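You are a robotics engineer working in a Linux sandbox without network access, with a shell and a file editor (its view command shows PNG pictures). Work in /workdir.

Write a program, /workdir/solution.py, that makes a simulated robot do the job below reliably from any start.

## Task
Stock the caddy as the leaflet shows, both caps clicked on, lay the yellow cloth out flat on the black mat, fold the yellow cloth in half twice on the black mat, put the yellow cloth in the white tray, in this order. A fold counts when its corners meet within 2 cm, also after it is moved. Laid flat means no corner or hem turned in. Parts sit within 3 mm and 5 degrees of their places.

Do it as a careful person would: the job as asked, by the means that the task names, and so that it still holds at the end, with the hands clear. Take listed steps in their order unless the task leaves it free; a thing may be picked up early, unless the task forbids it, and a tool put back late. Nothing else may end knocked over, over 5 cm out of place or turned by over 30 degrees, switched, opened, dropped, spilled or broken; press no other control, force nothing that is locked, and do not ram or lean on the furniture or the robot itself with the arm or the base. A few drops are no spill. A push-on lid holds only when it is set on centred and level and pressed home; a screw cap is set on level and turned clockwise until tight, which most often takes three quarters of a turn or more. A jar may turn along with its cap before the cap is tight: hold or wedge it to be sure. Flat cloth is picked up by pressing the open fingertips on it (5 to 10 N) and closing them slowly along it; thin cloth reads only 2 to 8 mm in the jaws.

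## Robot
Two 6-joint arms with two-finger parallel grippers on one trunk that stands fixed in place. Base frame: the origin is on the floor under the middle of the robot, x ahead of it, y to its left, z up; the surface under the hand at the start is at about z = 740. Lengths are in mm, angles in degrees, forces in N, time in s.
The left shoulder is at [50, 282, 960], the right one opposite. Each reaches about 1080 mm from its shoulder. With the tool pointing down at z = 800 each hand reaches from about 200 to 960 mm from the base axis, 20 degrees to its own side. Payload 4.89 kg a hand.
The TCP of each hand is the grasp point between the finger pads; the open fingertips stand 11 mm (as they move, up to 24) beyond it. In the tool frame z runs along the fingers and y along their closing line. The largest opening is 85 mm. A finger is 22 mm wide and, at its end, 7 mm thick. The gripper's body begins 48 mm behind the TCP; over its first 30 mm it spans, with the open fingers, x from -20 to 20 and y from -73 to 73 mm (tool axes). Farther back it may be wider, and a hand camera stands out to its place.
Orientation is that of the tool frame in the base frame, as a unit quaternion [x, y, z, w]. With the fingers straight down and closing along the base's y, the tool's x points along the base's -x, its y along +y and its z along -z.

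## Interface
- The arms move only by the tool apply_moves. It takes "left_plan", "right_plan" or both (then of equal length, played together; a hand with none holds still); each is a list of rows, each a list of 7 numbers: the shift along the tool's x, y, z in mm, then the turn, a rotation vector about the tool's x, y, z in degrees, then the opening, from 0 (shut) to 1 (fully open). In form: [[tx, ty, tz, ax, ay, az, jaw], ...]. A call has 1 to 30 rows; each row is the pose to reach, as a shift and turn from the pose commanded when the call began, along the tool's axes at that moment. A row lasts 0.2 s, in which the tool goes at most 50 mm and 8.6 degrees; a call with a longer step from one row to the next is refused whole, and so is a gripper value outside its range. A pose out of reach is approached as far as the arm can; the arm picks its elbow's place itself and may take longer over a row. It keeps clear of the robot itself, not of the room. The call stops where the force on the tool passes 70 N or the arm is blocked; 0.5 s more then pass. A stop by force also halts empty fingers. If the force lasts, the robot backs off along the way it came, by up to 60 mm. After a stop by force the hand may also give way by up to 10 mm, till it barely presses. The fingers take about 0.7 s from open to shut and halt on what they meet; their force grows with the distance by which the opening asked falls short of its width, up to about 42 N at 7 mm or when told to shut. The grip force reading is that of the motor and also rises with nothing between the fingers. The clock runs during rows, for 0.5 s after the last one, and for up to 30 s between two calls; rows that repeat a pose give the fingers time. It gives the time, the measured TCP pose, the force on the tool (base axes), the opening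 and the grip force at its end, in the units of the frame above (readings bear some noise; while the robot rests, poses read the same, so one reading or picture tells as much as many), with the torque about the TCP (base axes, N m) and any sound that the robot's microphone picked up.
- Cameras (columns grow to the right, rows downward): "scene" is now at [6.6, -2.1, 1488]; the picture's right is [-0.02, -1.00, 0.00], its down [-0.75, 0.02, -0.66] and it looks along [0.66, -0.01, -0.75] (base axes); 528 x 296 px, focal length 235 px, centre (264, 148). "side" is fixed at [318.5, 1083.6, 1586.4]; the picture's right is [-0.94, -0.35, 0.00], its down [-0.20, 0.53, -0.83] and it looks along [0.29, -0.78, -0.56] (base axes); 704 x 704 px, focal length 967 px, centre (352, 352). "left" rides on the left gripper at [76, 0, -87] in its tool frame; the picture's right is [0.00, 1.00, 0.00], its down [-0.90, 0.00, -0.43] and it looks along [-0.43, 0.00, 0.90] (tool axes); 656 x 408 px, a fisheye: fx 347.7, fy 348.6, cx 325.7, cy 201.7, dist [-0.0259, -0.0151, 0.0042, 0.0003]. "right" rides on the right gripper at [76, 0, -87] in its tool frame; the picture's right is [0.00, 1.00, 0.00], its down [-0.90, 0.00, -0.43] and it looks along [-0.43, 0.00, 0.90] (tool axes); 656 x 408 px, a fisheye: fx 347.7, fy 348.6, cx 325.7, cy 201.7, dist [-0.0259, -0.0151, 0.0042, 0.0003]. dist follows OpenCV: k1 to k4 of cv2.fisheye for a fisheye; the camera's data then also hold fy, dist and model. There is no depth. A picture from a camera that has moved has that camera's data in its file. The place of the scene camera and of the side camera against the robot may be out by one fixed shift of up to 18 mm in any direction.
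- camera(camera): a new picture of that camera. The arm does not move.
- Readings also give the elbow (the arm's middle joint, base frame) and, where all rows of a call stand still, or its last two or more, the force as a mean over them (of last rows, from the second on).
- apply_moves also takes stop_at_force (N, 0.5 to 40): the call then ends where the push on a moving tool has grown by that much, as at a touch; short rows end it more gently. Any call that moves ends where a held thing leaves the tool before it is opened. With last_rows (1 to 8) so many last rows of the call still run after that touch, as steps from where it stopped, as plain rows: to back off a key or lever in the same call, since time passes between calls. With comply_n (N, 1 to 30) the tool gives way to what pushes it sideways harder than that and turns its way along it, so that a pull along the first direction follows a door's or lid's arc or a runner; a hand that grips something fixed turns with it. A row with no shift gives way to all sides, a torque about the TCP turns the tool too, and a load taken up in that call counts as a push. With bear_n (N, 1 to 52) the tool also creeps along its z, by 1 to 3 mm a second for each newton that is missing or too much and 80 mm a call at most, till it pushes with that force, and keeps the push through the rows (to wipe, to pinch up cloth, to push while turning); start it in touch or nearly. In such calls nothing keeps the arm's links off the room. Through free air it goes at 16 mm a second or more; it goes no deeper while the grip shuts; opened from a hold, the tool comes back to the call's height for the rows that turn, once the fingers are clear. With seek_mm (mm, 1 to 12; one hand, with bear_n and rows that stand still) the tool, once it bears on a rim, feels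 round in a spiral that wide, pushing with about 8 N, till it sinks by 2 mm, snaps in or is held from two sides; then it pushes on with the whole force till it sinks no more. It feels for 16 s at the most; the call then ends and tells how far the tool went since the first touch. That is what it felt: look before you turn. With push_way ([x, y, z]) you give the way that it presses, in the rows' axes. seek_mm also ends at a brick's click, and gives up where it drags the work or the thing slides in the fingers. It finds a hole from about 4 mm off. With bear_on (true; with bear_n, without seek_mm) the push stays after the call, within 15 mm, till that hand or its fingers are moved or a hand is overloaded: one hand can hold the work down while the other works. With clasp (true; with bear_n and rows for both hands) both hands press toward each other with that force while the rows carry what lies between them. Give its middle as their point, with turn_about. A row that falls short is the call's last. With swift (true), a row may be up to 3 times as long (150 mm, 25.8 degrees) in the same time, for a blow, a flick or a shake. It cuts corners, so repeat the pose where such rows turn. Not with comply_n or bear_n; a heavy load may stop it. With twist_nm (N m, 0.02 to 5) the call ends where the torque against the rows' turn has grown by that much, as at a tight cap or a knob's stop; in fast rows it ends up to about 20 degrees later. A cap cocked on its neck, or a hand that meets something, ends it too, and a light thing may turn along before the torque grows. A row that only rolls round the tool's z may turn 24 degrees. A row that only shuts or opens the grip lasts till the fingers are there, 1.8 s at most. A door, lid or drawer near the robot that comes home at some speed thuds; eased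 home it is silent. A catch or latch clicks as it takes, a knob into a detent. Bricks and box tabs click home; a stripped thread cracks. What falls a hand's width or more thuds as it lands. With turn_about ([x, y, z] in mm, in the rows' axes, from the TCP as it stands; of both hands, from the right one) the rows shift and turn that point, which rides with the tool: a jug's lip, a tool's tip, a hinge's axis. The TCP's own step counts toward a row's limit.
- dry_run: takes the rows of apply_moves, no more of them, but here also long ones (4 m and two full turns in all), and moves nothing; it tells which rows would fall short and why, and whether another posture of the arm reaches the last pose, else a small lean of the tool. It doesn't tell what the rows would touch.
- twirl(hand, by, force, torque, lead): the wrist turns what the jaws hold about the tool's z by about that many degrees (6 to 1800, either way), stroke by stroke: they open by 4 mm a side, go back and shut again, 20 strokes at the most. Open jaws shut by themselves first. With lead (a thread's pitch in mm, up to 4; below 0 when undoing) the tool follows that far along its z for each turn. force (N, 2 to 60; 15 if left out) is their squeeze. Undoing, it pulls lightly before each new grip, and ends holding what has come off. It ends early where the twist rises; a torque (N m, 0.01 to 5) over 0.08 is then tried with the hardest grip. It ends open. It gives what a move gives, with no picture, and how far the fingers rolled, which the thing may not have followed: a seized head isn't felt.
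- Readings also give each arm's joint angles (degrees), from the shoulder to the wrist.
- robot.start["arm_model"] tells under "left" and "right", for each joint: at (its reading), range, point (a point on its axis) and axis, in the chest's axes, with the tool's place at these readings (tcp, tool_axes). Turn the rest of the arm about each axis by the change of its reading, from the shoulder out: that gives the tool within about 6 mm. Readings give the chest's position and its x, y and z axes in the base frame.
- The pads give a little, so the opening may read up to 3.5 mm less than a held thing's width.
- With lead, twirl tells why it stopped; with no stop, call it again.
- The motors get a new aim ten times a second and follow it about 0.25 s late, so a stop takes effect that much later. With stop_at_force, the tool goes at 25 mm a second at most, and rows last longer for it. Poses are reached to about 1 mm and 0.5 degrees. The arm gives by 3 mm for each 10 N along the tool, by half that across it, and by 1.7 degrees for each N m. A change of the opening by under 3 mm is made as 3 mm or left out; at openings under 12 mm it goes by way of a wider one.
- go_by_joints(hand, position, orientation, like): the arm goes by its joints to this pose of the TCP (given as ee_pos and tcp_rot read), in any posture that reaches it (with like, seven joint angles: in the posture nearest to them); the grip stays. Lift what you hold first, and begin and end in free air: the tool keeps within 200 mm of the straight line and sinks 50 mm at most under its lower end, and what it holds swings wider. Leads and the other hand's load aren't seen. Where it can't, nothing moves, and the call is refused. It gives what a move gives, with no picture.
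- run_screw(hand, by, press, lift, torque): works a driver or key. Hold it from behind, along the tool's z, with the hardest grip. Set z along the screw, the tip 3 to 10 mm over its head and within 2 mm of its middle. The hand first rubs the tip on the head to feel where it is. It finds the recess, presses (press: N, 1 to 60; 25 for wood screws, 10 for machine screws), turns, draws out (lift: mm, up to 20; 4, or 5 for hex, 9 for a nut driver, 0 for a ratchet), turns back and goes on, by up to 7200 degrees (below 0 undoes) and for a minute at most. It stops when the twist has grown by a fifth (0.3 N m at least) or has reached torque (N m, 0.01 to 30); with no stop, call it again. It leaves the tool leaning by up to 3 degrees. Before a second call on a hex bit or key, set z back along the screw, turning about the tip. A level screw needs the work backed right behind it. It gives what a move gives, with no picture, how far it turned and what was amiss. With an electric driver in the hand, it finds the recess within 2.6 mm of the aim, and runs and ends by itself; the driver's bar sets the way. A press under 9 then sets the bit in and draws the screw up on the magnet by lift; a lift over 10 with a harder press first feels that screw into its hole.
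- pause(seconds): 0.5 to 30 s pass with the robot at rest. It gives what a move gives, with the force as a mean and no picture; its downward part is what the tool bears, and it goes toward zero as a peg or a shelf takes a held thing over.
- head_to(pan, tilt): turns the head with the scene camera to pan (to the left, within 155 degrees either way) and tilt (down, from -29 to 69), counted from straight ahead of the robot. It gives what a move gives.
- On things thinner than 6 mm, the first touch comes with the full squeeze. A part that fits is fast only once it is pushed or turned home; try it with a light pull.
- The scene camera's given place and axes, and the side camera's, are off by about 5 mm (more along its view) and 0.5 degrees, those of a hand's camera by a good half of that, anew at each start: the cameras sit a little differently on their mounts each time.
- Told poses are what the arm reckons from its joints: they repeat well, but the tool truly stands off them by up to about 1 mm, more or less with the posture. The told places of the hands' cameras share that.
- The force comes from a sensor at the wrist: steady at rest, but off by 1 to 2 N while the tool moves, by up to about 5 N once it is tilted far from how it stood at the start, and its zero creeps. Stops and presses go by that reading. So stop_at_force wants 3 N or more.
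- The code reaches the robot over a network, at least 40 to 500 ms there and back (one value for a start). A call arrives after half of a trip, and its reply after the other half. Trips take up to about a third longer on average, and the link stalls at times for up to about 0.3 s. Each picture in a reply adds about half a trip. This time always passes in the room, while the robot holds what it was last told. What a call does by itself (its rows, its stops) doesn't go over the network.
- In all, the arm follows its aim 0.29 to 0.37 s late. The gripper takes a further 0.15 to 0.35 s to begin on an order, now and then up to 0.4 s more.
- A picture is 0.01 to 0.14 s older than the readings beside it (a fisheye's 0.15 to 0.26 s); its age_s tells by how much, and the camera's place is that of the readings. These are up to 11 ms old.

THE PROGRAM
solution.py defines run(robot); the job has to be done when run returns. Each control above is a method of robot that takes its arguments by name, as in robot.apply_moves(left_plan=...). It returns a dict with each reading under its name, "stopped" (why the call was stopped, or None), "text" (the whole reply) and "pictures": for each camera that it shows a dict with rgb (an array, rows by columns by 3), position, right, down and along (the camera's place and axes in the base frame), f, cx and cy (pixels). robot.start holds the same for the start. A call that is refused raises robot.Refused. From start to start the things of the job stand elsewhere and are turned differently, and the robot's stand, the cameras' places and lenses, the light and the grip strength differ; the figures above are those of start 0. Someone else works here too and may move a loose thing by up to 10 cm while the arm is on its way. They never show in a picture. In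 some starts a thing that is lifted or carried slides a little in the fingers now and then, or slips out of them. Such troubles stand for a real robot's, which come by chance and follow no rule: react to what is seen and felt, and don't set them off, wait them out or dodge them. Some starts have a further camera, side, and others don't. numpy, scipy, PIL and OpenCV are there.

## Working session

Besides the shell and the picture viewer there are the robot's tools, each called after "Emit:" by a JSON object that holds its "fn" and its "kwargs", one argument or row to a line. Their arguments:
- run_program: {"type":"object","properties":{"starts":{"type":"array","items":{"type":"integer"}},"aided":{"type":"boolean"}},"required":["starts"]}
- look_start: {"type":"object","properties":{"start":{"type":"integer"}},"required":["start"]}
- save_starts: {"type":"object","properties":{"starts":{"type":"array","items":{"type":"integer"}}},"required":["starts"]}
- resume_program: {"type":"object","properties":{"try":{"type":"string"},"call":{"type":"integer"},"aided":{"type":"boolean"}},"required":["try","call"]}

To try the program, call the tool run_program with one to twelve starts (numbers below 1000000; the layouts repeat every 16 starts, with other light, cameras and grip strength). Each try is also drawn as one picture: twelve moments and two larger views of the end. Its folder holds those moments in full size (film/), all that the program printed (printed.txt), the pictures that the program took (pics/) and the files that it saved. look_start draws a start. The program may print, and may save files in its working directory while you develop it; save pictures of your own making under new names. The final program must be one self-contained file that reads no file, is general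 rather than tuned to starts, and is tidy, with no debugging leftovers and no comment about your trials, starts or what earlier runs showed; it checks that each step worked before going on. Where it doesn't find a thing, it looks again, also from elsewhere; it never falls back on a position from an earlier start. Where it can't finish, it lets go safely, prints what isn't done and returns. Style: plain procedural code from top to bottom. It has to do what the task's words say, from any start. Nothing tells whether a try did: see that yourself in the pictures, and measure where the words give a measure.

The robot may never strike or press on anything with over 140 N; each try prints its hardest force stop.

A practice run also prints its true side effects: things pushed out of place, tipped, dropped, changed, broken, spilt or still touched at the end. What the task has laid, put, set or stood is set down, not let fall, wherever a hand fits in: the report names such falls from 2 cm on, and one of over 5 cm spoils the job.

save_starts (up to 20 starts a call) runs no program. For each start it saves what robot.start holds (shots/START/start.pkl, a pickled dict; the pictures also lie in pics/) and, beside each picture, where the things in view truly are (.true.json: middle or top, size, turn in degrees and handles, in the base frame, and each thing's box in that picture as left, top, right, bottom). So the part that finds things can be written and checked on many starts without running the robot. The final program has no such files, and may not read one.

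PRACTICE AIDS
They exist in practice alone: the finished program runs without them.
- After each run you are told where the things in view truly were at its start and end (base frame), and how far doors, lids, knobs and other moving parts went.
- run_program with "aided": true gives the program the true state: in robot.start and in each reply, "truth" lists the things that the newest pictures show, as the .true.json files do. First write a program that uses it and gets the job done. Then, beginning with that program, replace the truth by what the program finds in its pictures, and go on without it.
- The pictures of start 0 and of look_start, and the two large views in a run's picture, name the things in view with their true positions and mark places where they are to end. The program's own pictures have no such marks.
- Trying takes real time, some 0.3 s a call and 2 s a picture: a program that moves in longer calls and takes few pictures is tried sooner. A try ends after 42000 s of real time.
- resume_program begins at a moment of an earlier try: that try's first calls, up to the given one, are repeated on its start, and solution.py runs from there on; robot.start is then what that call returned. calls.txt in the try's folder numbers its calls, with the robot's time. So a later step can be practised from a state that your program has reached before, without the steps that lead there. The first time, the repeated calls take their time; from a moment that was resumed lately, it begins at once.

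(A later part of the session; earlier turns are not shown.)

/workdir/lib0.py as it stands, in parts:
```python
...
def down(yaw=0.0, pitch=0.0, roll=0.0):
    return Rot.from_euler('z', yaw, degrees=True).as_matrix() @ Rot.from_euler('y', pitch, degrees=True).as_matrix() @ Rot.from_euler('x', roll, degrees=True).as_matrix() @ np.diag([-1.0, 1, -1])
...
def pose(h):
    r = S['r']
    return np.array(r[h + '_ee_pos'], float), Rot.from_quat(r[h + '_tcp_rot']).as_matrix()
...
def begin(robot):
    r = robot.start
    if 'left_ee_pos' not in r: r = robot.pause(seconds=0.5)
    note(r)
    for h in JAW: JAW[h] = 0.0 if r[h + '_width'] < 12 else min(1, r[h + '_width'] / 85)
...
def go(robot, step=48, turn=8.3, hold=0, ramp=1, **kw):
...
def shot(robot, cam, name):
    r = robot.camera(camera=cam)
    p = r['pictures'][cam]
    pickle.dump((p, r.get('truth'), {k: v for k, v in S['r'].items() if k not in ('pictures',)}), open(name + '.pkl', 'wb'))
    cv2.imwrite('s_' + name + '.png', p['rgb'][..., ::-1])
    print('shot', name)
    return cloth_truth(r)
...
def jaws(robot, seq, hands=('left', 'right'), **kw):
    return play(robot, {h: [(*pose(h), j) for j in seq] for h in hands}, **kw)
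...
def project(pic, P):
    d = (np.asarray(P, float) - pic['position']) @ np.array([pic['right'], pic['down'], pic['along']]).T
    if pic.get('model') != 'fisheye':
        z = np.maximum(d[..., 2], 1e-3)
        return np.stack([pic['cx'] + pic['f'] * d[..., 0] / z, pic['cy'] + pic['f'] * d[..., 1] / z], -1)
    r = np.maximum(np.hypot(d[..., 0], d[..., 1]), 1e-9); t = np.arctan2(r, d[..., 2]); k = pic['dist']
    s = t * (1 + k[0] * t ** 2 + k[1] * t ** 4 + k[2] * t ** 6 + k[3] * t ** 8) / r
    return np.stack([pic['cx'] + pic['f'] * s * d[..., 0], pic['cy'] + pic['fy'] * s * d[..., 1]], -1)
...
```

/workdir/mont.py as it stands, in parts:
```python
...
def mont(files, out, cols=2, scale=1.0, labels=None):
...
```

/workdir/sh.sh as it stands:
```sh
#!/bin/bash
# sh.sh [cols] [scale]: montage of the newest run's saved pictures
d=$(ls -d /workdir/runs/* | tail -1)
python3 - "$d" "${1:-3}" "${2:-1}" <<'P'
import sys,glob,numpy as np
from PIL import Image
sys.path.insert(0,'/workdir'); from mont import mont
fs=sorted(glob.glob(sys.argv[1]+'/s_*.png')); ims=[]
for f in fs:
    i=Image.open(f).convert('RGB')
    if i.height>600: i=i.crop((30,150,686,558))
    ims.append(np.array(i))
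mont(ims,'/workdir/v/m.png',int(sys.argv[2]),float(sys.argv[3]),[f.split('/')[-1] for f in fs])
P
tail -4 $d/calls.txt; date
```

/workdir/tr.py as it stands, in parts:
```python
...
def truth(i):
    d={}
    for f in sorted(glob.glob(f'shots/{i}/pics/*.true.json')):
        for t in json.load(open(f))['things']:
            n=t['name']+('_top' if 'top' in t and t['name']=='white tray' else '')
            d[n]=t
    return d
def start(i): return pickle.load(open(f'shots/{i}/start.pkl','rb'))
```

```bash
cd /workdir && cat solution.py | sed -n '/^def run/,$p'; cat kin.py; cat tr.py; cat top.py; cat mont.py
```

```text
def run(robot):
    begin(robot)
    a = np.array([854 - 13, 96 - 14.]); b = np.array([858 - 13, -191 + 14.])
    go(robot, left=([*a, 790], down(-90), .4), right=([*b, 790], down(90), .4))
    go(robot, left=([*a, 766], None, .4), right=([*b, 766], None, .4), ramp=2)
    jaws(robot, [0])
    shot(robot, 'left', 'a'); C = shot(robot, 'right', 'b')
    m = (C[0, :2] + C[1, :2]) / 2; e = unit(C[0, :2] - C[1, :2]); d = np.linalg.norm(a - b) / 2 - 1
    a2 = m + e * d + [15, 0]; b2 = m - e * d + [15, 0]
    through(robot, {'left': arc(a, a2, 768, 776, 105), 'right': arc(b, b2, 768, 776, 105)}, step=30, ramp=2)
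    shot(robot, 'left', 'c'); shot(robot, 'right', 'd')
    jaws(robot, [.4])
    shot(robot, 'left', 'e'); shot(robot, 'right', 'f')
    through(robot, {'left': [[*a2, 790], [*a2, 810], [*a2, 830]], 'right': [[*b2, 772], [*(b2 - [45, 0]), 772], [*(b2 - [45, 0]), 830]]}, step=15)
    shot(robot, 'left', 'g'); C = shot(robot, 'right', 'h')
    go(robot, left=([600, 330, 1000], down(-30), 1), right=([640, -60, 1000], down(20, 5), 1))
    shot(robot, 'right', 'i')
import numpy as np, pickle
from scipy.spatial.transform import Rotation as Rot
ST=pickle.load(open('/workdir/shots/0/start.pkl','rb'))
AM=ST['arm_model']; CH=np.array(ST['chest position'])
J=[0,1,3,4,5,6]
def fk(h,q):
    m=AM[h]; R=np.eye(3); t=np.zeros(3); pts=[]; axes=[]
    for k,j in enumerate(J):
        p=R@np.array(m['point'][j])+t; a=R@np.array(m['axis'][j]); a/=np.linalg.norm(a)
        pts.append(p+CH); axes.append(a)
        D=Rot.from_rotvec(a*np.radians(q[k]-m['at'][j])).as_matrix()
        R=D@R; t=D@(t-p)+p
    return R@np.array(m['tcp'])+t+CH, R@np.array(m['tool_axes']).T, np.array(pts), np.array(axes)
def ik(h,p,R,q0=None,it=40):
    q=np.array([AM[h]['at'][j] for j in J]) if q0 is None else np.array(q0,float)
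    for _ in range(it):
        tp,tR,pts,ax=fk(h,q)
        e=np.r_[p-tp,200*Rot.from_matrix(R@tR.T).as_rotvec()]
        if np.linalg.norm(e)<0.2: break
        Jm=np.vstack([np.cross(ax,tp-pts).T,200*ax.T])
        dq=np.degrees(np.linalg.solve(Jm.T@Jm+100*np.eye(6),Jm.T@e))
        q+=dq*min(1,15/np.abs(dq).max())
    return q,np.linalg.norm(e)
def path(h,poses,q=None,n=10):
    q=np.array([AM[h]['at'][j] for j in J]) if q is None else q
    for p,R in poses:
        p0,R0,_,_=fk(h,q); w=Rot.from_matrix(R0.T@R).as_rotvec()
        for k in range(1,n+1):
            q,e=ik(h,p0+(np.array(p)-p0)*k/n,R0@Rot.from_rotvec(w*k/n).as_matrix(),q)
    return q,e
def aim(az,dip,roll=0):
    # fingers point to azimuth az, dip degrees below level; roll 0: camera underneath (as from tool-down pitched forward); 180: camera above
    return Rot.from_euler('z',az,degrees=True).as_matrix()@Rot.from_euler('y',-(90-dip),degrees=True).as_matrix()@np.diag([-1.,1,-1])@Rot.from_euler('z',roll,degrees=True).as_matrix()
if __name__=='__main__':
    np.set_printoptions(precision=0,suppress=True,linewidth=200)
    for p in ([550,0,1300],[500,-50,1300],[550,-50,1250],[600,-100,1280],[500,0,1350],[700,150,760],[850,150,760]):
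        q,e=path('right',[(p,aim(0,90))]); print('right hold',p,q,round(e,1))
    for az in (0,-30,-50,-70,-90):
      for dip in (0,30):
        for roll in (0,90,-90):
            q,e=path('left',[([550,0,900],aim(az,90)),([550,0,900],aim(az,dip,roll))]); tp,R,pts,ax=fk('left',q)
            print(az,dip,roll,q,round(e,1),pts[2:].ravel())
import json,glob,pickle
def truth(i):
    d={}
    for f in sorted(glob.glob(f'shots/{i}/pics/*.true.json')):
        for t in json.load(open(f))['things']:
            n=t['name']+('_top' if 'top' in t and t['name']=='white tray' else '')
            d[n]=t
    return d
def start(i): return pickle.load(open(f'shots/{i}/start.pkl','rb'))
import sys,pickle,numpy as np,cv2
from lib0 import *
from mont import mont
def top(f,c=(680,-20),half=280):
    p,tr,r=pickle.load(open(f,'rb'))
    im=ortho(p,c,half,743).copy()
    for g in range(-1000,1200,100):
        cv2.line(im,(0,int(c[0]-g+half)),(12,int(c[0]-g+half)),(0,255,255)); cv2.putText(im,str(g),(0,int(c[0]-g+half)),0,.35,(0,255,255))
        cv2.line(im,(int(c[1]-g+half),2*half-12),(int(c[1]-g+half),2*half),(0,255,255)); cv2.putText(im,str(g),(int(c[1]-g+half),2*half-4),0,.35,(0,255,255))
    for t in tr or []:
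        if t['name']=='yellow cloth':
            for k,q in enumerate(t['own_corners']):
                u=(int(c[1]-q[1]+half),int(c[0]-q[0]+half)); cv2.circle(im,u,3,(255,0,0),1); cv2.putText(im,str(k),u,0,.5,(255,0,0))
    return im
if __name__=='__main__':
    mont([top(f) for f in sys.argv[1:]],'v/t.png',min(3,len(sys.argv)-1),1,sys.argv[1:])
import sys
from PIL import Image, ImageDraw
def mont(files, out, cols=2, scale=1.0, labels=None):
    ims=[Image.open(f).convert('RGB') if isinstance(f,str) else Image.fromarray(f) for f in files]
    ims=[i.resize((int(i.width*scale),int(i.height*scale)),Image.LANCZOS) for i in ims]
    w=max(i.width for i in ims); h=max(i.height for i in ims)
    W=Image.new('RGB',(w*cols,h*((len(ims)+cols-1)//cols)))
    for k,i in enumerate(ims):
        l=labels[k] if labels else (files[k].replace('runs/','').replace('/pics','') if isinstance(files[k],str) else str(k))
        ImageDraw.Draw(i).text((3,3),l,fill=(255,0,255))
        W.paste(i,((k%cols)*w,(k//cols)*h))
    W.save(out)
if __name__=='__main__':
    mont(sys.argv[4:],sys.argv[1],int(sys.argv[2]),float(sys.argv[3]))
```

View /workdir/start0/pics/000_side.png

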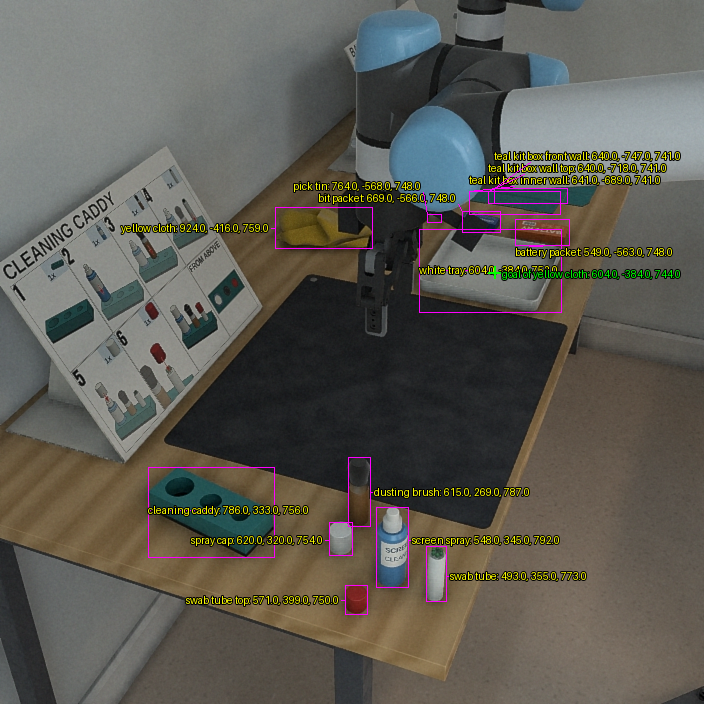

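View /workdir/start0/pics/000_left.png

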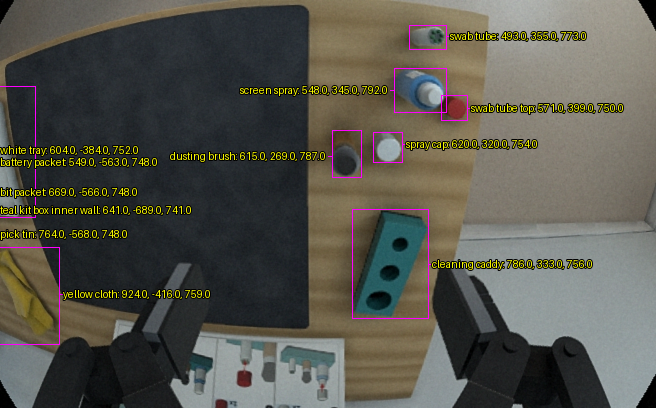

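```bash
cd /workdir && python3 -c "
from tr import *
import numpy as np
t=truth(0)
for k,v in t.items(): print(v)
print()
for i in range(16):
    t=truth(i)
    print(i, [(k[:12],[int(x) for x in (v.get('centre') or v.get('top') or v.get('middle'))], v.get('turn')) for k,v in t.items() if k in ('caddy','screen spray','dusting brush','swab tube','spray cap','swab tube top')])
"; cat runs/014_start0/printed.txt | tail -5
```

```text
{'name': 'cleaning caddy', 'centre': [786.0, 333.0, 756.0], 'size': [150.0, 56.0, 32.0], 'yaw': 168.0, 'tilt': 0, 'foot_top_z': [740.0, 772.0], 'box': [148, 467, 274, 557]}
{'name': 'screen spray', 'centre': [548.0, 345.0, 792.0], 'size': [34.0, 34.0, 103.0], 'yaw': -125.0, 'tilt': 0, 'foot_top_z': [740.0, 843.0], 'box': [376, 507, 408, 587]}
{'name': 'dusting brush', 'centre': [615.0, 269.0, 787.0], 'size': [27.0, 27.0, 93.0], 'yaw': -102.0, 'tilt': 0, 'foot_top_z': [740.0, 833.0], 'box': [348, 457, 370, 526]}
{'name': 'swab tube', 'centre': [493.0, 355.0, 773.0], 'size': [19.0, 19.0, 66.0], 'yaw': 165.0, 'tilt': 0, 'foot_top_z': [740.0, 806.0], 'box': [426, 546, 446, 601]}
{'name': 'spray cap', 'centre': [620.0, 320.0, 754.0], 'size': [27.0, 27.0, 28.0], 'yaw': 44.0, 'tilt': 0, 'foot_top_z': [740.0, 768.0], 'box': [329, 522, 352, 555]}
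{'name': 'swab tube top', 'centre': [571.0, 399.0, 750.0], 'size': [24.0, 24.0, 21.0], 'yaw': -161.0, 'tilt': 0, 'foot_top_z': [740.0, 761.0], 'box': [345, 585, 367, 614]}
{'name': 'yellow cloth', 'centre': [924.0, -416.0, 759.0], 'corners': [[798.0, -417.0, 742.0], [815.0, -485.0, 753.0], [1018.0, -415.0, 766.0], [988.0, -360.0, 751.0]], 'top_z': 798.0, 'own_corners': [[915.0, -433.0, 741.0], [1016.0, -378.0, 741.0], [949.0, -463.0, 773.0], [812.0, -466.0, 741.0]], 'lies_open': 0.23, 'box': [275, 207, 372, 248]}
{'name': 'black mat', 'top': [683.0, -21.0, 742.0], 'size': [490.0, 450.0], 'yaw': -91.0}
{'name': 'white tray', 'top': [604.0, -384.0, 744.0], 'size': [199.0, 199.0], 'yaw': -91.0}
{'name': 'white tray', 'centre': [604.0, -384.0, 752.0], 'size': [205.0, 205.0, 24.0], 'yaw': -91.0, 'tilt': 0, 'foot_top_z': [740.0, 764.0], 'box': [419, 229, 561, 312]}
{'name': 'bit packet', 'centre': [669.0, -566.0, 748.0], 'size': [70.0, 32.0, 16.0], 'yaw': -5.0, 'tilt': 0, 'foot_top_z': [740.0, 756.0], 'box': [462, 211, 500, 232]}
{'name': 'pick tin', 'centre': [764.0, -568.0, 748.0], 'size': [44.0, 44.0, 16.0], 'yaw': -91.0, 'tilt': 0, 'foot_top_z': [740.0, 756.0], 'box': [427, 214, 441, 222]}
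{'name': 'battery packet', 'centre': [549.0, -563.0, 748.0], 'size': [92.0, 48.0, 16.0], 'yaw': 2.0, 'tilt': 0, 'foot_top_z': [740.0, 756.0], 'box': [515, 219, 569, 245]}
{'name': 'teal kit box inner wall', 'centre': [641.0, -689.0, 741.0], 'handles': [[641.0, -670.0, 741.0]], 'moves': 'turns', 'axis': [1.0, -0.02, 0.0], 'pivot': [640.0, -716.0, 741.0], 'now': -0.0, 'shut_open': [90.0, 0.0], 'box': [469, 191, 560, 214]}
{'name': 'teal kit box wall top', 'centre': [640.0, -718.0, 741.0], 'moves': 'turns', 'axis': [1.0, -0.02, 0.0], 'pivot': [640.0, -721.0, 741.0], 'now': -0.0, 'shut_open': [90.0, 0.0], 'box': [488, 191, 560, 203]}
{'name': 'teal kit box front wall', 'centre': [640.0, -747.0, 741.0], 'moves': 'turns', 'axis': [1.0, -0.02, 0.0], 'pivot': [639.0, -775.0, 741.0], 'now': -0.0, 'shut_open': [90.0, 0.0], 'box': [494, 188, 567, 203]}

0 [('screen spray', [548, 345, 792], None), ('dusting brus', [615, 269, 787], None), ('swab tube', [493, 355, 773], None), ('spray cap', [620, 320, 754], None), ('swab tube to', [571, 399, 750], None)]
1 [('screen spray', [609, 378, 792], None), ('dusting brus', [498, 273, 787], None), ('swab tube', [697, 299, 773], None), ('spray cap', [516, 366, 754], None), ('swab tube to', [608, 277, 750], None)]
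2 [('screen spray', [513, 321, 792], None), ('dusting brus', [488, 430, 787], None), ('swab tube', [534, 393, 773], None), ('spray cap', [438, 427, 754], None), ('swab tube to', [859, 337, 750], None)]
3 [('screen spray', [610, 388, 792], None), ('dusting brus', [839, 375, 787], None), ('swab tube', [518, 348, 773], None), ('spray cap', [454, 295, 754], None), ('swab tube to', [647, 449, 750], None)]
4 [('screen spray', [434, 412, 792], None), ('dusting brus', [440, 339, 787], None), ('swab tube', [496, 359, 773], None), ('spray cap', [350, 437, 754], None), ('swab tube to', [504, 408, 750], None)]
5 [('screen spray', [776, 437, 792], None), ('dusting brus', [450, 435, 787], None), ('swab tube', [708, 440, 773], None), ('spray cap', [514, 379, 754], None), ('swab tube to', [737, 530, 750], None)]
6 [('screen spray', [444, 349, 792], None), ('dusting brus', [384, 336, 787], None), ('swab tube', [483, 403, 773], None), ('spray cap', [559, 406, 754], None), ('swab tube to', [789, 355, 750], None)]
7 [('screen spray', [602, 297, 792], None), ('dusting brus', [596, 376, 787], None), ('swab tube', [529, 302, 773], None), ('spray cap', [476, 247, 754], None), ('swab tube to', [539, 361, 750], None)]
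8 [('screen spray', [504, 373, 792], None), ('dusting brus', [439, 490, 787], None), ('swab tube', [437, 438, 773], None), ('spray cap', [390, 396, 754], None), ('swab tube to', [689, 496, 750], None)]
9 [('screen spray', [373, 345, 792], None), ('dusting brus', [487, 252, 787], None), ('swab tube', [698, 179, 773], None), ('spray cap', [400, 204, 754], None), ('swab tube to', [405, 256, 750], None)]
10 [('screen spray', [761, 353, 792], None), ('dusting brus', [484, 330, 787], None), ('swab tube', [700, 296, 773], None), ('spray cap', [567, 301, 754], None), ('swab tube to', [476, 413, 750], None)]
11 [('screen spray', [757, 410, 792], None), ('dusting brus', [837, 482, 787], None), ('swab tube', [496, 387, 773], None), ('spray cap', [579, 457, 754], None), ('swab tube to', [524, 451, 750], None)]
12 [('screen spray', [655, 368, 792], None), ('dusting brus', [443, 408, 787], None), ('swab tube', [428, 331, 773], None), ('spray cap', [544, 409, 754], None), ('swab tube to', [552, 459, 750], None)]
13 [('screen spray', [446, 381, 792], None), ('dusting brus', [457, 293, 787], None), ('swab tube', [377, 400, 773], None), ('spray cap', [508, 278, 754], None), ('swab tube to', [502, 353, 750], None)]
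14 [('screen spray', [610, 330, 792], None), ('dusting brus', [677, 277, 787], None), ('swab tube', [703, 333, 773], None), ('spray cap', [567, 251, 754], None), ('swab tube to', [557, 370, 750], None)]
15 [('screen spray', [352, 342, 792], None), ('dusting brus', [625, 438, 787], None), ('swab tube', [418, 347, 773], None), ('spray cap', [478, 423, 754], None), ('swab tube to', [388, 452, 750], None)]
shot h
   cloth [[574, 103, 743], [606, -179, 743], [585, -182, 749], [604, 108, 750]] 0.47 760.0 {}
go 9 rows 1.5s t 188.1 None ('left', [599.5, 329.4, 1001.4], [-0.5, 0.0, -0.2], 85.2, 0.0) ('right', [638.8, -60.2, 1000.4], [0.3, -0.5, -0.2], 85.2, 0.0)
shot i
   cloth [[574, 103, 743], [606, -179, 743], [585, -182, 749], [604, 108, 750]] 0.47 760.0 {}
```

```bash
cd /workdir && cat > t1.py <<'E'
from tr import *
from lib0 import *
from mont import mont
ims=[];lab=[]
for i in range(16):
    t=truth(i); s=start(i); p=s['pictures']['left']
    c=t['cleaning caddy']; print(i,c['centre'],c['yaw'],c['tilt'],c['foot_top_z'], t['black mat']['top'], t['black mat']['yaw'])
    a=np.radians(c['yaw']); e=np.array([np.cos(a),np.sin(a),0]); n=np.array([-e[1],e[0],0])
    U,V=np.meshgrid(np.arange(-90,90,.5),np.arange(40,-40,-.5))
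    P=np.array([*c['centre'][:2],c['centre'][2]+16])+U[...,None]*e+V[...,None]*n
    uv=project(p,P).astype(np.float32)
    im=cv2.remap(p['rgb'],uv[...,0],uv[...,1],cv2.INTER_CUBIC)
    ims.append(im);lab.append(str(i))
mont(ims,'v/m.png',4,1,lab)
E
python3 t1.py
```

```text
0 [786.0, 333.0, 756.0] 168.0 0 [740.0, 772.0] [683.0, -21.0, 742.0] -91.0
1 [785.0, 301.0, 756.0] 97.0 0 [740.0, 772.0] [704.0, -37.0, 742.0] -88.0
2 [677.0, 258.0, 758.0] 86.0 1 [740.0, 775.0] [618.0, -2.0, 742.0] -94.0
3 [652.0, 300.0, 757.0] -166.0 2 [740.0, 775.0] [683.0, 35.0, 742.0] -83.0
4 [605.0, 376.0, 756.0] -113.0 0 [740.0, 772.0] [584.0, 41.0, 742.0] -86.0
5 [638.0, 447.0, 756.0] -91.0 0 [740.0, 772.0] [654.0, 117.0, 742.0] -87.0
6 [575.0, 273.0, 758.0] 92.0 1 [740.0, 775.0] [558.0, -3.0, 742.0] -97.0
7 [762.0, 356.0, 756.0] -176.0 0 [740.0, 772.0] [697.0, -37.0, 742.0] -90.0
8 [664.0, 370.0, 758.0] -174.0 3 [740.0, 775.0] [595.0, 105.0, 742.0] -84.0
9 [606.0, 279.0, 756.0] -42.0 0 [740.0, 772.0] [556.0, -87.0, 742.0] -88.0
10 [627.0, 406.0, 756.0] -164.0 0 [740.0, 772.0] [652.0, 14.0, 742.0] -88.0
11 [624.0, 347.0, 758.0] -39.0 1 [740.0, 775.0] [692.0, 84.0, 742.0] -90.0
12 [772.0, 423.0, 756.0] -150.0 0 [740.0, 772.0] [621.0, 53.0, 742.0] -87.0
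13 [632.0, 345.0, 756.0] -159.0 0 [740.0, 772.0] [602.0, -15.0, 742.0] -90.0
14 [775.0, 217.0, 757.0] 93.0 1 [740.0, 775.0] [674.0, -55.0, 742.0] -97.0
15 [550.0, 444.0, 756.0] -81.0 0 [740.0, 772.0] [599.0, 79.0, 742.0] -84.0
```

View /workdir/v/m.png

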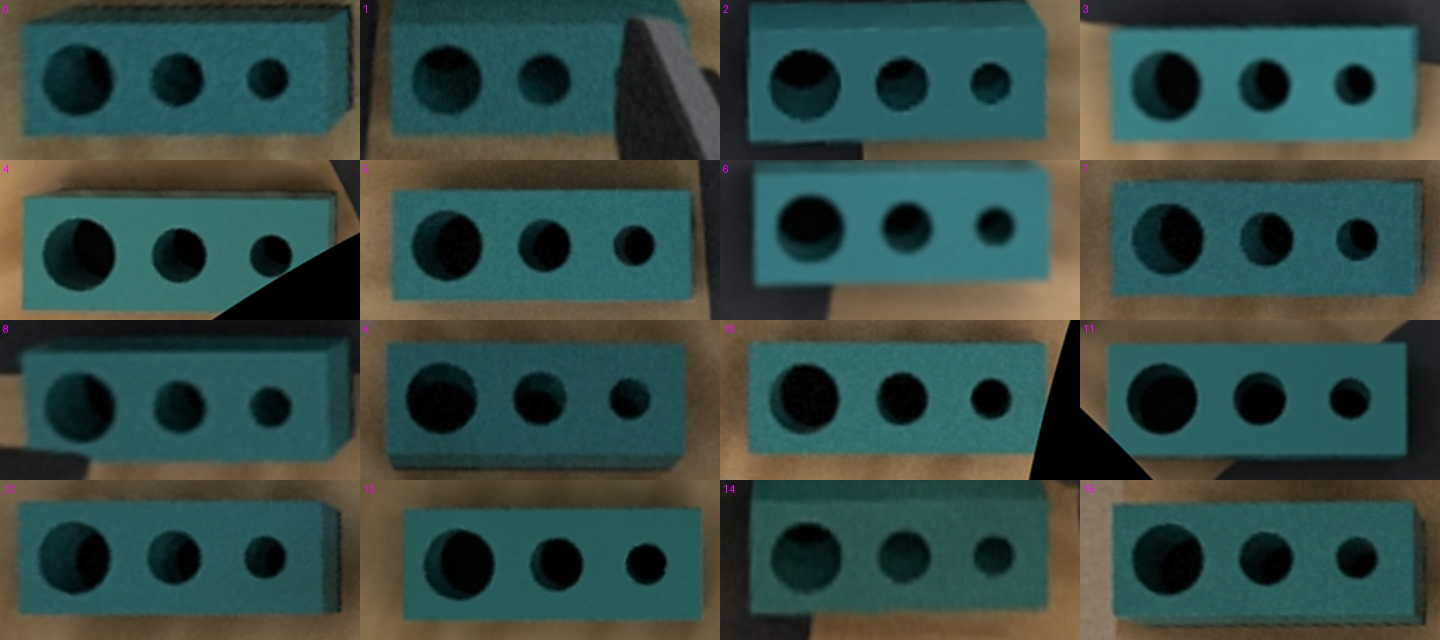

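```bash
cd /workdir && cat lib0.py > solution.py && cat >> solution.py <<'E'
def run(robot):
    begin(robot)
    T = {t['name']: t for t in robot.start['truth']}
    c = T['cleaning caddy']; a = np.radians(c['yaw']); e = np.array([np.cos(a), np.sin(a)]); cc = np.array(c['centre'][:2])
    H = [cc + e * k for k in (-47, 2, 47)]
    y = (c['yaw'] + 90) % 180 - 90
    go(robot, left=([*cc, 860], down(y + 90), 1)); shot(robot, 'left', 'a0')
    go(robot, left=([*cc, 860], down(y), 1)); shot(robot, 'left', 'a1')
    go(robot, left=([*cc, 860], down(y - 90), 1)); shot(robot, 'left', 'a2')
    for n, (name, hole, zg, w, zs) in enumerate([('screen spray', 0, 810, 34, 772), ('dusting brush', 1, 802, 27, 772), ('swab tube', 2, 802, 19, 772), ('spray cap', 0, 768, 27, 850), ('swab tube top', 2, 767, 24, 813)]):
        p = np.array(T[name]['centre'][:2]); top = T[name]['foot_top_z'][1]
        go(robot, left=(pose('left')[0] * [1, 1, 0] + [0, 0, 900], None, None))
        go(robot, left=([*p, 900], down(y), (w + 24) / 85)); shot(robot, 'left', 'b%da' % n)
        go(robot, left=([*p, zg], None, None), stop_at_force=8) ; shot(robot, 'left', 'b%db' % n)
        print(jaws(robot, [0], ['left'])['text'])
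        go(robot, left=([*p, zg + 125], None, None))
        go(robot, left=([*H[hole], zg + 125], None, None))
        go(robot, left=([*H[hole], zg - 740 + zs + 8], None, None)); shot(robot, 'left', 'b%dc' % n)
        r = go(robot, left=(pose('left')[0] - [0, 0, 45], None, None), step=3, stop_at_force=6); print(r['text'])
        r = jaws(robot, [0] * 10, ['left'], bear_n=8 if n < 3 else 40, seek_mm=5); print(r['text']); print([k for k in r])
        jaws(robot, [(w + 24) / 85], ['left'])
        go(robot, left=(pose('left')[0] + [0, 0, 70], None, None)); shot(robot, 'left', 'b%dd' % n)
    shot(robot, 'side', 'z')
E
```

```text
(no output)
```

Emit:
{"fn": "run_program", "kwargs": {
  "starts": [0],
  "aided": true
}}

```text
start 0: the program ran to its end; ended at 204 s after 82 calls; force stops 1, the hardest at 87 N; side effects: none; picture: runs/015_start0/film.png
truly, at the start (base frame, mm): cleaning caddy middle [786.0, 333.0, 756.0], turned 168.0 degrees; screen spray middle [548.0, 345.0, 792.0], turned -125.0 degrees; dusting brush middle [615.0, 269.0, 787.0], turned -102.0 degrees; swab tube middle [493.0, 355.0, 773.0], turned 165.0 degrees; spray cap middle [620.0, 320.0, 754.0], turned 44.0 degrees; swab tube top middle [571.0, 399.0, 750.0], turned -161.0 degrees; yellow cloth middle [924.0, -416.0, 759.0], its own corners [[915.0, -433.0, 741.0], [1016.0, -378.0, 741.0], [949.0, -463.0, 773.0], [812.0, -466.0, 741.0]], 23% lying open; black mat top [683.0, -21.0, 742.0], turned -91.0 degrees; white tray top [604.0, -384.0, 744.0], turned -91.0 degrees; white tray middle [604.0, -384.0, 752.0], turned -91.0 degrees; bit packet middle [669.0, -566.0, 748.0], turned -5.0 degrees; pick tin middle [764.0, -568.0, 748.0], turned -91.0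 degrees; battery packet middle [549.0, -563.0, 748.0], turned 2.0 degrees; teal kit box inner wall middle [641.0, -689.0, 741.0], turned to -0.0 degrees (shut 90.0, open 0.0); teal kit box wall top middle [640.0, -718.0, 741.0], turned to -0.0 degrees (shut 90.0, open 0.0); teal kit box front wall middle [640.0, -747.0, 741.0], turned to -0.0 degrees (shut 90.0, open 0.0)
truly, at the end (base frame, mm): cleaning caddy middle [784.0, 336.0, 756.0], turned 167.0 degrees; screen spray middle [830.0, 325.0, 798.0], turned -127.0 degrees; dusting brush middle [736.0, 352.0, 784.0], turned -103.0 degrees; swab tube middle [544.0, 346.0, 750.0], turned -97.0 degrees; spray cap middle [830.0, 325.0, 840.0], turned 41.0 degrees; swab tube top middle [571.0, 392.0, 750.0], turned -171.0 degrees; yellow cloth middle [924.0, -416.0, 759.0], its own corners [[915.0, -433.0, 741.0], [1016.0, -378.0, 741.0], [949.0, -463.0, 773.0], [812.0, -466.0, 741.0]], 23% lying open; black mat top [683.0, -21.0, 742.0], turned -91.0 degrees; white tray top [604.0, -384.0, 744.0], turned -91.0 degrees; white tray middle [604.0, -384.0, 752.0], turned -91.0 degrees; bit packet middle [669.0, -566.0, 748.0], turned -5.0 degrees; pick tin middle [764.0, -568.0, 748.0], turned -91.0 degrees; battery packet middle [549.0, -563.0, 748.0], turned 2.0 degrees; teal kit box inner wall middle [641.0, -689.0, 741.0], turned to -0.0 degrees (shut 90.0, open 0.0); teal kit box wall top middle [640.0, -718.0, 741.0], turned to -0.0 degrees (shut 90.0, open 0.0); leaflet middle [1033.0, 67.0, 873.0], turned -91.0 degrees
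truly, parts that move: teal kit box inner wall turns from 90 (shut) to 0 (open) degrees: -0 at the start, -0 to -0 on the way, -0 at the end; teal kit box wall top turns from 90 (shut) to 0 (open) degrees: -0 at the start, -0 to -0 on the way, -0 at the end; teal kit box front wall turns from 90 (shut) to 0 (open) degrees: -0 at the start, -0 to -0 on the way, -0 at the end
0, -190.0]
chest position: [-0.1, -0.0, 959.9]
chest axes: [[1.0, 0.0, 0.0], [0.0, 1.0, 0.0], [0.0, 0.0, 1.0]]
head pan, tilt: [-1.3, 48.5]
stops so far: 1, the hardest at 87 N
stopped in row 10 (left hand): the force on the tool changed by as much as was asked; the commanded pose now lies on the row's line, as far along as the tool got
go 10 rows 24.4s t 199.8 None ('left', [736.1, 347.2, 821.2], [-5.9, -0.4, 10.0], 0.0, 31.7)
   !! the left tool went since the first touch [-3.6, 5.0, -0.2]
   !! stops so far 1, the hardest at 87 N
time_s: 199.8
left_ee_pos: [736.1, 347.2, 821.2]
left_tcp_rot: [0.112, 0.994, -0.002, -0.001]
left_force: [-5.9, -0.4, 10.0]
left_mean force: [0.01, -0.56, 8.14]
left_ft_torque: [0.1, -0.04, -0.05]
left_width: 0.0
left_finger_force: 31.7
left_joint angles: [-5.3, 36.9, 0.0, 90.2, 126.9, 89.8, -18.2]
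left_elbow: [315.0, 436.9, 1299.9]
right_ee_pos: [661.2, -411.5, 995.7]
right_tcp_rot: [0.0, 1.0, 0.0, 0.001]
right_force: [1.2, 0.7, 0.2]
right_mean force: [0.97, 0.32, -0.02]
right_ft_torque: [-0.11, 0.17, 0.02]
right_width: 85.2
right_finger_force: 0.0
right_joint angles: [-12.1, 16.0, 0.0, 93.6, 109.6, 90.0, -12.0]
right_elbow: [176.0, -438.0, 1369.1]
left joints allow a turn about the tool's z of: [150.0, -190.0]
the left tool went since the first touch: [-3.6, 5.0, -0.2]
chest position: [-0.4, -0.1, 959.9]
chest axes: [[1.0, 0.0, 0.0004], [0.0, 1.0, 0.0001], [-0.0004, -0.0001, 1.0]]
head pan, tilt: [-1.3, 48.5]
stops so far: 1, the hardest at 87 N
['stopped', 'text', 'time_s', 'left_ee_pos', 'left_tcp_rot', 'left_force', 'left_mean force', 'left_ft_torque', 'left_width', 'left_finger_force', 'left_joint angles', 'left_elbow', 'right_ee_pos', 'right_tcp_rot', 'right_force', 'right_mean force', 'right_ft_torque', 'right_width', 'right_finger_force', 'right_joint angles', 'right_elbow', "left joints allow a turn about the tool's z of", 'the left tool went since the first touch', 'chest position', 'chest axes', 'head pan, tilt', 'stops so far', 'truth', 'pictures']
go 1 rows 2.4s t 201.8 None ('left', [736.3, 347.0, 820.8], [-0.8, 0.2, 0.2], 48.5, 0.1)
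   !! stops so far 1, the hardest at 87 N
go 2 rows 0.9s t 203.0 None ('left', [736.2, 347.1, 886.9], [-0.2, -0.1, -0.2], 48.5, 0.0)
   !! stops so far 1, the hardest at 87 N
shot b4d
   cloth [[915, -433, 741], [1016, -378, 741], [949, -463, 773], [812, -466, 741]] 0.23 798.0 {}
shot z
   cloth [[915, -433, 741], [1016, -378, 741], [949, -463, 773], [812, -466, 741]] 0.23 798.0 {}
```

```bash
cd /workdir && grep -E '^go|^shot|!!|sound|stopped' runs/015_start0/printed.txt | grep -v 'stops so far' | cut -c1-230; ./sh.sh 4 0.7
```

```text
go 10 rows 2.1s t 3.0 None ('left', [786.3, 333.2, 859.1], [-0.4, 0.0, 0.1], 85.2, 0.1)
shot a0
go 11 rows 2.1s t 6.4 None ('left', [785.7, 332.6, 860.4], [0.2, 0.1, 0.2], 85.2, 0.1)
shot a1
go 11 rows 2.2s t 9.8 None ('left', [785.7, 332.8, 860.4], [-0.2, 0.0, 0.0], 85.2, 0.1)
shot a2
go 1 rows 0.8s t 11.2 None ('left', [785.8, 333.3, 899.6], [-0.2, 0.0, -0.1], 85.2, 0.1)
go 11 rows 1.9s t 14.2 None ('left', [548.1, 345.0, 900.4], [0.0, -0.1, -0.3], 58.5, 0.1)
shot b0a
go 2 rows 2.9s t 19.1 None ('left', [547.6, 344.6, 810.3], [-0.6, -0.2, 0.2], 58.5, 0.2)
shot b0b
go 1 rows 2.2s t 21.7 None ('left', [547.6, 344.4, 810.6], [-0.3, 0.2, 0.4], 33.5, 41.7)
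go 3 rows 1.7s t 23.1 None ('left', [548.0, 345.5, 934.9], [-0.4, -0.2, -0.5], 33.5, 41.7)
go 6 rows 3.3s t 26.0 None ('left', [831.9, 323.3, 934.9], [-0.4, 0.2, -0.3], 33.5, 42.1)
go 2 rows 1.8s t 27.3 None ('left', [831.9, 323.2, 849.2], [-0.4, -0.2, -0.6], 33.5, 41.9)
shot b0c
go 15 rows 3.9s t 31.3 stopped in row 14 (left hand): the force on the tool changed by as much as was asked; the commanded pose now lies on the row's line, as far along as the tool got ('left', [832.0, 323.2, 816.9], [-0.2, -0.3, 
stopped in row 14 (left hand): the force on the tool changed by as much as was asked; the commanded pose now lies on the row's line, as far along as the tool got
go 10 rows 25.9s t 48.7 None ('left', [825.4, 326.2, 816.3], [4.1, -6.1, 7.6], 33.5, 41.7)
   !! the left tool went since the first touch [-6.6, 2.9, -0.5]
['stopped', 'text', 'time_s', 'left_ee_pos', 'left_tcp_rot', 'left_force', 'left_mean force', 'left_ft_torque', 'left_width', 'left_finger_force', 'left_joint angles', 'left_elbow', 'right_ee_pos', 'right_tcp_rot', 'right_force', 
go 1 rows 2.1s t 50.7 None ('left', [825.4, 326.2, 816.3], [0.0, -0.1, -0.4], 58.5, 0.0)
go 2 rows 0.8s t 52.0 None ('left', [824.6, 327.9, 880.1], [-0.3, -0.1, -0.3], 58.5, 0.1)
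shot b0d
go 1 rows 1.1s t 54.2 None ('left', [825.7, 327.8, 899.5], [-0.2, -0.1, 0.1], 58.5, 0.0)
go 5 rows 1.4s t 56.2 None ('left', [614.2, 268.7, 901.0], [0.1, -0.3, 0.4], 51.5, 0.0)
shot b1a
go 3 rows 2.8s t 61.4 None ('left', [615.0, 269.2, 802.6], [-0.5, 0.0, 0.2], 51.5, 0.1)
shot b1b
go 1 rows 1.6s t 63.6 None ('left', [614.8, 269.2, 802.6], [-0.6, -0.1, 0.8], 24.8, 41.9)
go 3 rows 1.5s t 65.1 None ('left', [615.1, 269.6, 926.4], [-0.1, 0.3, -0.2], 24.8, 42.3)
go 4 rows 2.4s t 67.5 None ('left', [784.0, 332.9, 927.4], [-0.4, 0.2, 0.1], 24.8, 41.6)
go 2 rows 1.5s t 68.9 None ('left', [784.0, 333.0, 842.4], [0.1, 0.0, 0.3], 24.8, 41.7)
shot b1c
go 15 rows 2.0s t 71.1 stopped in row 5 (left hand): the force on the tool changed by as much as was asked; the commanded pose now lies on the row's line, as far along as the tool got ('left', [783.8, 333.0, 834.6], [-0.4, 0.0, 2.
stopped in row 5 (left hand): the force on the tool changed by as much as was asked; the commanded pose now lies on the row's line, as far along as the tool got
go 10 rows 22.8s t 88.6 None ('left', [781.7, 335.3, 831.2], [-8.2, 6.5, 11.4], 24.8, 41.9)
   !! the left tool went since the first touch [-2.0, 2.4, -3.4]
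['stopped', 'text', 'time_s', 'left_ee_pos', 'left_tcp_rot', 'left_force', 'left_mean force', 'left_ft_torque', 'left_width', 'left_finger_force', 'left_joint angles', 'left_elbow', 'right_ee_pos', 'right_tcp_rot', 'right_force', 
go 1 rows 2.4s t 90.6 None ('left', [781.7, 335.2, 831.2], [-1.0, 0.1, 0.6], 51.5, 0.1)
go 2 rows 1.3s t 92.7 None ('left', [783.1, 333.2, 896.2], [-0.6, 0.1, 0.3], 51.5, 0.1)
shot b1d
go 1 rows 0.7s t 94.1 None ('left', [783.3, 333.0, 900.7], [-0.7, -0.1, 0.0], 51.5, 0.1)
go 7 rows 1.5s t 96.3 None ('left', [492.5, 354.7, 899.9], [-0.3, -0.2, 0.2], 43.5, 0.1)
shot b2a
go 3 rows 2.9s t 101.4 None ('left', [493.4, 354.8, 802.4], [-0.3, 0.6, 0.1], 43.5, 0.0)
shot b2b
go 1 rows 1.9s t 104.0 None ('left', [493.4, 354.8, 802.3], [-0.5, 0.5, 0.2], 18.8, 41.9)
go 3 rows 1.6s t 105.5 None ('left', [492.9, 355.7, 926.6], [0.0, 0.3, -0.6], 18.8, 41.9)
go 6 rows 2.9s t 108.3 None ('left', [739.2, 342.9, 927.9], [-0.4, -0.1, 0.2], 18.8, 41.7)
go 2 rows 1.5s t 109.5 None ('left', [740.4, 342.7, 855.5], [-4.2, 0.1, 28.4], 18.8, 42.1)
shot b2c
go 15 rows 2.0s t 111.2 stopped in row 3 (left hand): the force on the tool changed by as much as was asked; the commanded pose now lies on the row's line, as far along as the tool got ('left', [740.9, 342.7, 852.9], [-0.2, 0.2, 0
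stopped in row 3 (left hand): the force on the tool changed by as much as was asked; the commanded pose now lies on the row's line, as far along as the tool got
go 10 rows 22.6s t 128.9 None ('left', [735.3, 346.4, 852.2], [-1.9, 0.9, 8.2], 18.8, 41.5)
   !! the left tool went since the first touch [-4.6, 3.8, -0.1]
['stopped', 'text', 'time_s', 'left_ee_pos', 'left_tcp_rot', 'left_force', 'left_mean force', 'left_ft_torque', 'left_width', 'left_finger_force', 'left_joint angles', 'left_elbow', 'right_ee_pos', 'right_tcp_rot', 'right_force', 
go 1 rows 2.8s t 131.7 None ('left', [736.3, 345.4, 852.4], [-1.0, 0.0, -0.2], 43.5, 0.2)
go 2 rows 0.8s t 133.0 None ('left', [735.9, 345.3, 917.3], [-0.5, 0.2, -0.7], 43.5, 0.1)
shot b2d
go 1 rows 0.7s t 134.4 None ('left', [735.9, 345.3, 900.8], [-0.3, 0.2, 0.3], 43.5, 0.1)
go 3 rows 0.9s t 135.8 None ('left', [619.1, 320.0, 901.1], [-0.4, -0.2, 0.3], 51.5, 0.1)
shot b3a
go 3 rows 3.9s t 142.4 None ('left', [620.2, 320.5, 767.7], [-1.1, -0.1, 0.2], 51.5, 0.0)
shot b3b
go 1 rows 1.5s t 144.4 None ('left', [620.3, 320.6, 767.5], [-1.1, 0.1, 0.3], 26.8, 42.1)
go 3 rows 2.0s t 145.8 None ('left', [619.6, 319.5, 892.6], [-0.4, -0.2, -0.4], 26.8, 41.7)
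go 5 rows 2.6s t 147.6 None ('left', [832.2, 323.0, 894.4], [-0.4, -0.2, 0.3], 26.8, 41.8)
go 1 rows 1.4s t 148.7 None ('left', [832.2, 324.6, 885.6], [-0.1, 0.2, 0.6], 26.8, 41.6)
shot b3c
go 15 rows 3.8s t 151.7 stopped in row 9 (left hand): the force on the tool changed by as much as was asked; the commanded pose now lies on the row's line, as far along as the tool got ('left', [831.7, 324.5, 866.5], [-0.9, 0.0, 0
stopped in row 9 (left hand): the force on the tool changed by as much as was asked; the commanded pose now lies on the row's line, as far along as the tool got
go 10 rows 8.8s t 157.4 stopped in row 10 (left hand): it sank and bears again, or is held from two sides; the commanded pose is now the measured one ('left', [831.4, 325.1, 849.4], [-1.8, -0.3, 4.2], 26.8, 42.3)
   !! the left tool went since the first touch [-0.5, 0.4, -17.0]
   !! heard snap
stopped in row 10 (left hand): it sank and bears again, or is held from two sides; the commanded pose is now the measured one
['stopped', 'text', 'time_s', 'left_ee_pos', 'left_tcp_rot', 'left_force', 'left_mean force', 'left_ft_torque', 'left_width', 'left_finger_force', 'left_joint angles', 'left_elbow', 'right_ee_pos', 'right_tcp_rot', 'right_force', 
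go 1 rows 2.1s t 159.4 None ('left', [831.2, 325.3, 849.3], [-0.2, -0.1, -0.1], 51.5, 0.0)
go 2 rows 0.7s t 160.7 None ('left', [831.6, 325.4, 917.6], [-0.6, 0.0, -0.3], 51.5, 0.0)
shot b3d
go 1 rows 0.8s t 162.1 None ('left', [831.4, 325.1, 900.9], [0.0, -0.3, 0.5], 51.5, 0.1)
go 6 rows 1.7s t 165.0 None ('left', [572.2, 398.8, 899.9], [-0.3, -0.1, 0.3], 48.8, 0.1)
shot b4a
go 3 rows 3.6s t 171.3 stopped in row 3 (left hand): the force on the tool changed by as much as was asked; the commanded pose now lies on the row's line, as far along as the tool got ('left', [571.3, 398.7, 780.1], [0.2, 0.1, 1.2
shot b4b
go 1 rows 2.2s t 173.6 stopped in row 1 (left hand): the force on the tool passed its limit at 87 N (the readings are from after the stop); the commanded pose is now the measured one ('left', [571.7, 398.7, 785.3], [-1.3, -0.1, 5.
stopped in row 1 (left hand): the force on the tool passed its limit at 87 N (the readings are from after the stop); the commanded pose is now the measured one
go 3 rows 1.5s t 174.8 stopped in row 3 (left hand): the held thing left the tool; the commanded pose is now the measured one ('left', [570.8, 399.6, 865.5], [-0.4, -0.4, -0.7], 0.0, 31.4)
go 4 rows 2.3s t 177.2 None ('left', [739.0, 343.2, 893.9], [-0.7, 0.3, -0.2], 0.0, 31.5)
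go 1 rows 1.8s t 179.1 None ('left', [739.8, 342.3, 846.7], [0.0, -0.4, 0.8], 0.0, 30.9)
shot b4c
go 15 rows 3.0s t 182.3 stopped in row 10 (left hand): the force on the tool changed by as much as was asked; the commanded pose now lies on the row's line, as far along as the tool got ('left', [739.5, 342.2, 821.6], [0.1, 0.3, 0
stopped in row 10 (left hand): the force on the tool changed by as much as was asked; the commanded pose now lies on the row's line, as far along as the tool got
go 10 rows 24.4s t 199.8 None ('left', [736.1, 347.2, 821.2], [-5.9, -0.4, 10.0], 0.0, 31.7)
   !! the left tool went since the first touch [-3.6, 5.0, -0.2]
go 1 rows 2.4s t 201.8 None ('left', [736.3, 347.0, 820.8], [-0.8, 0.2, 0.2], 48.5, 0.1)
go 2 rows 0.9s t 203.0 None ('left', [736.2, 347.1, 886.9], [-0.2, -0.1, -0.2], 48.5, 0.0)
shot b4d
shot z
79 201.8 s apply_moves
80 203.0 s apply_moves
81 203.3 s camera
82 203.7 s camera
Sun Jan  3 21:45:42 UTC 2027
```

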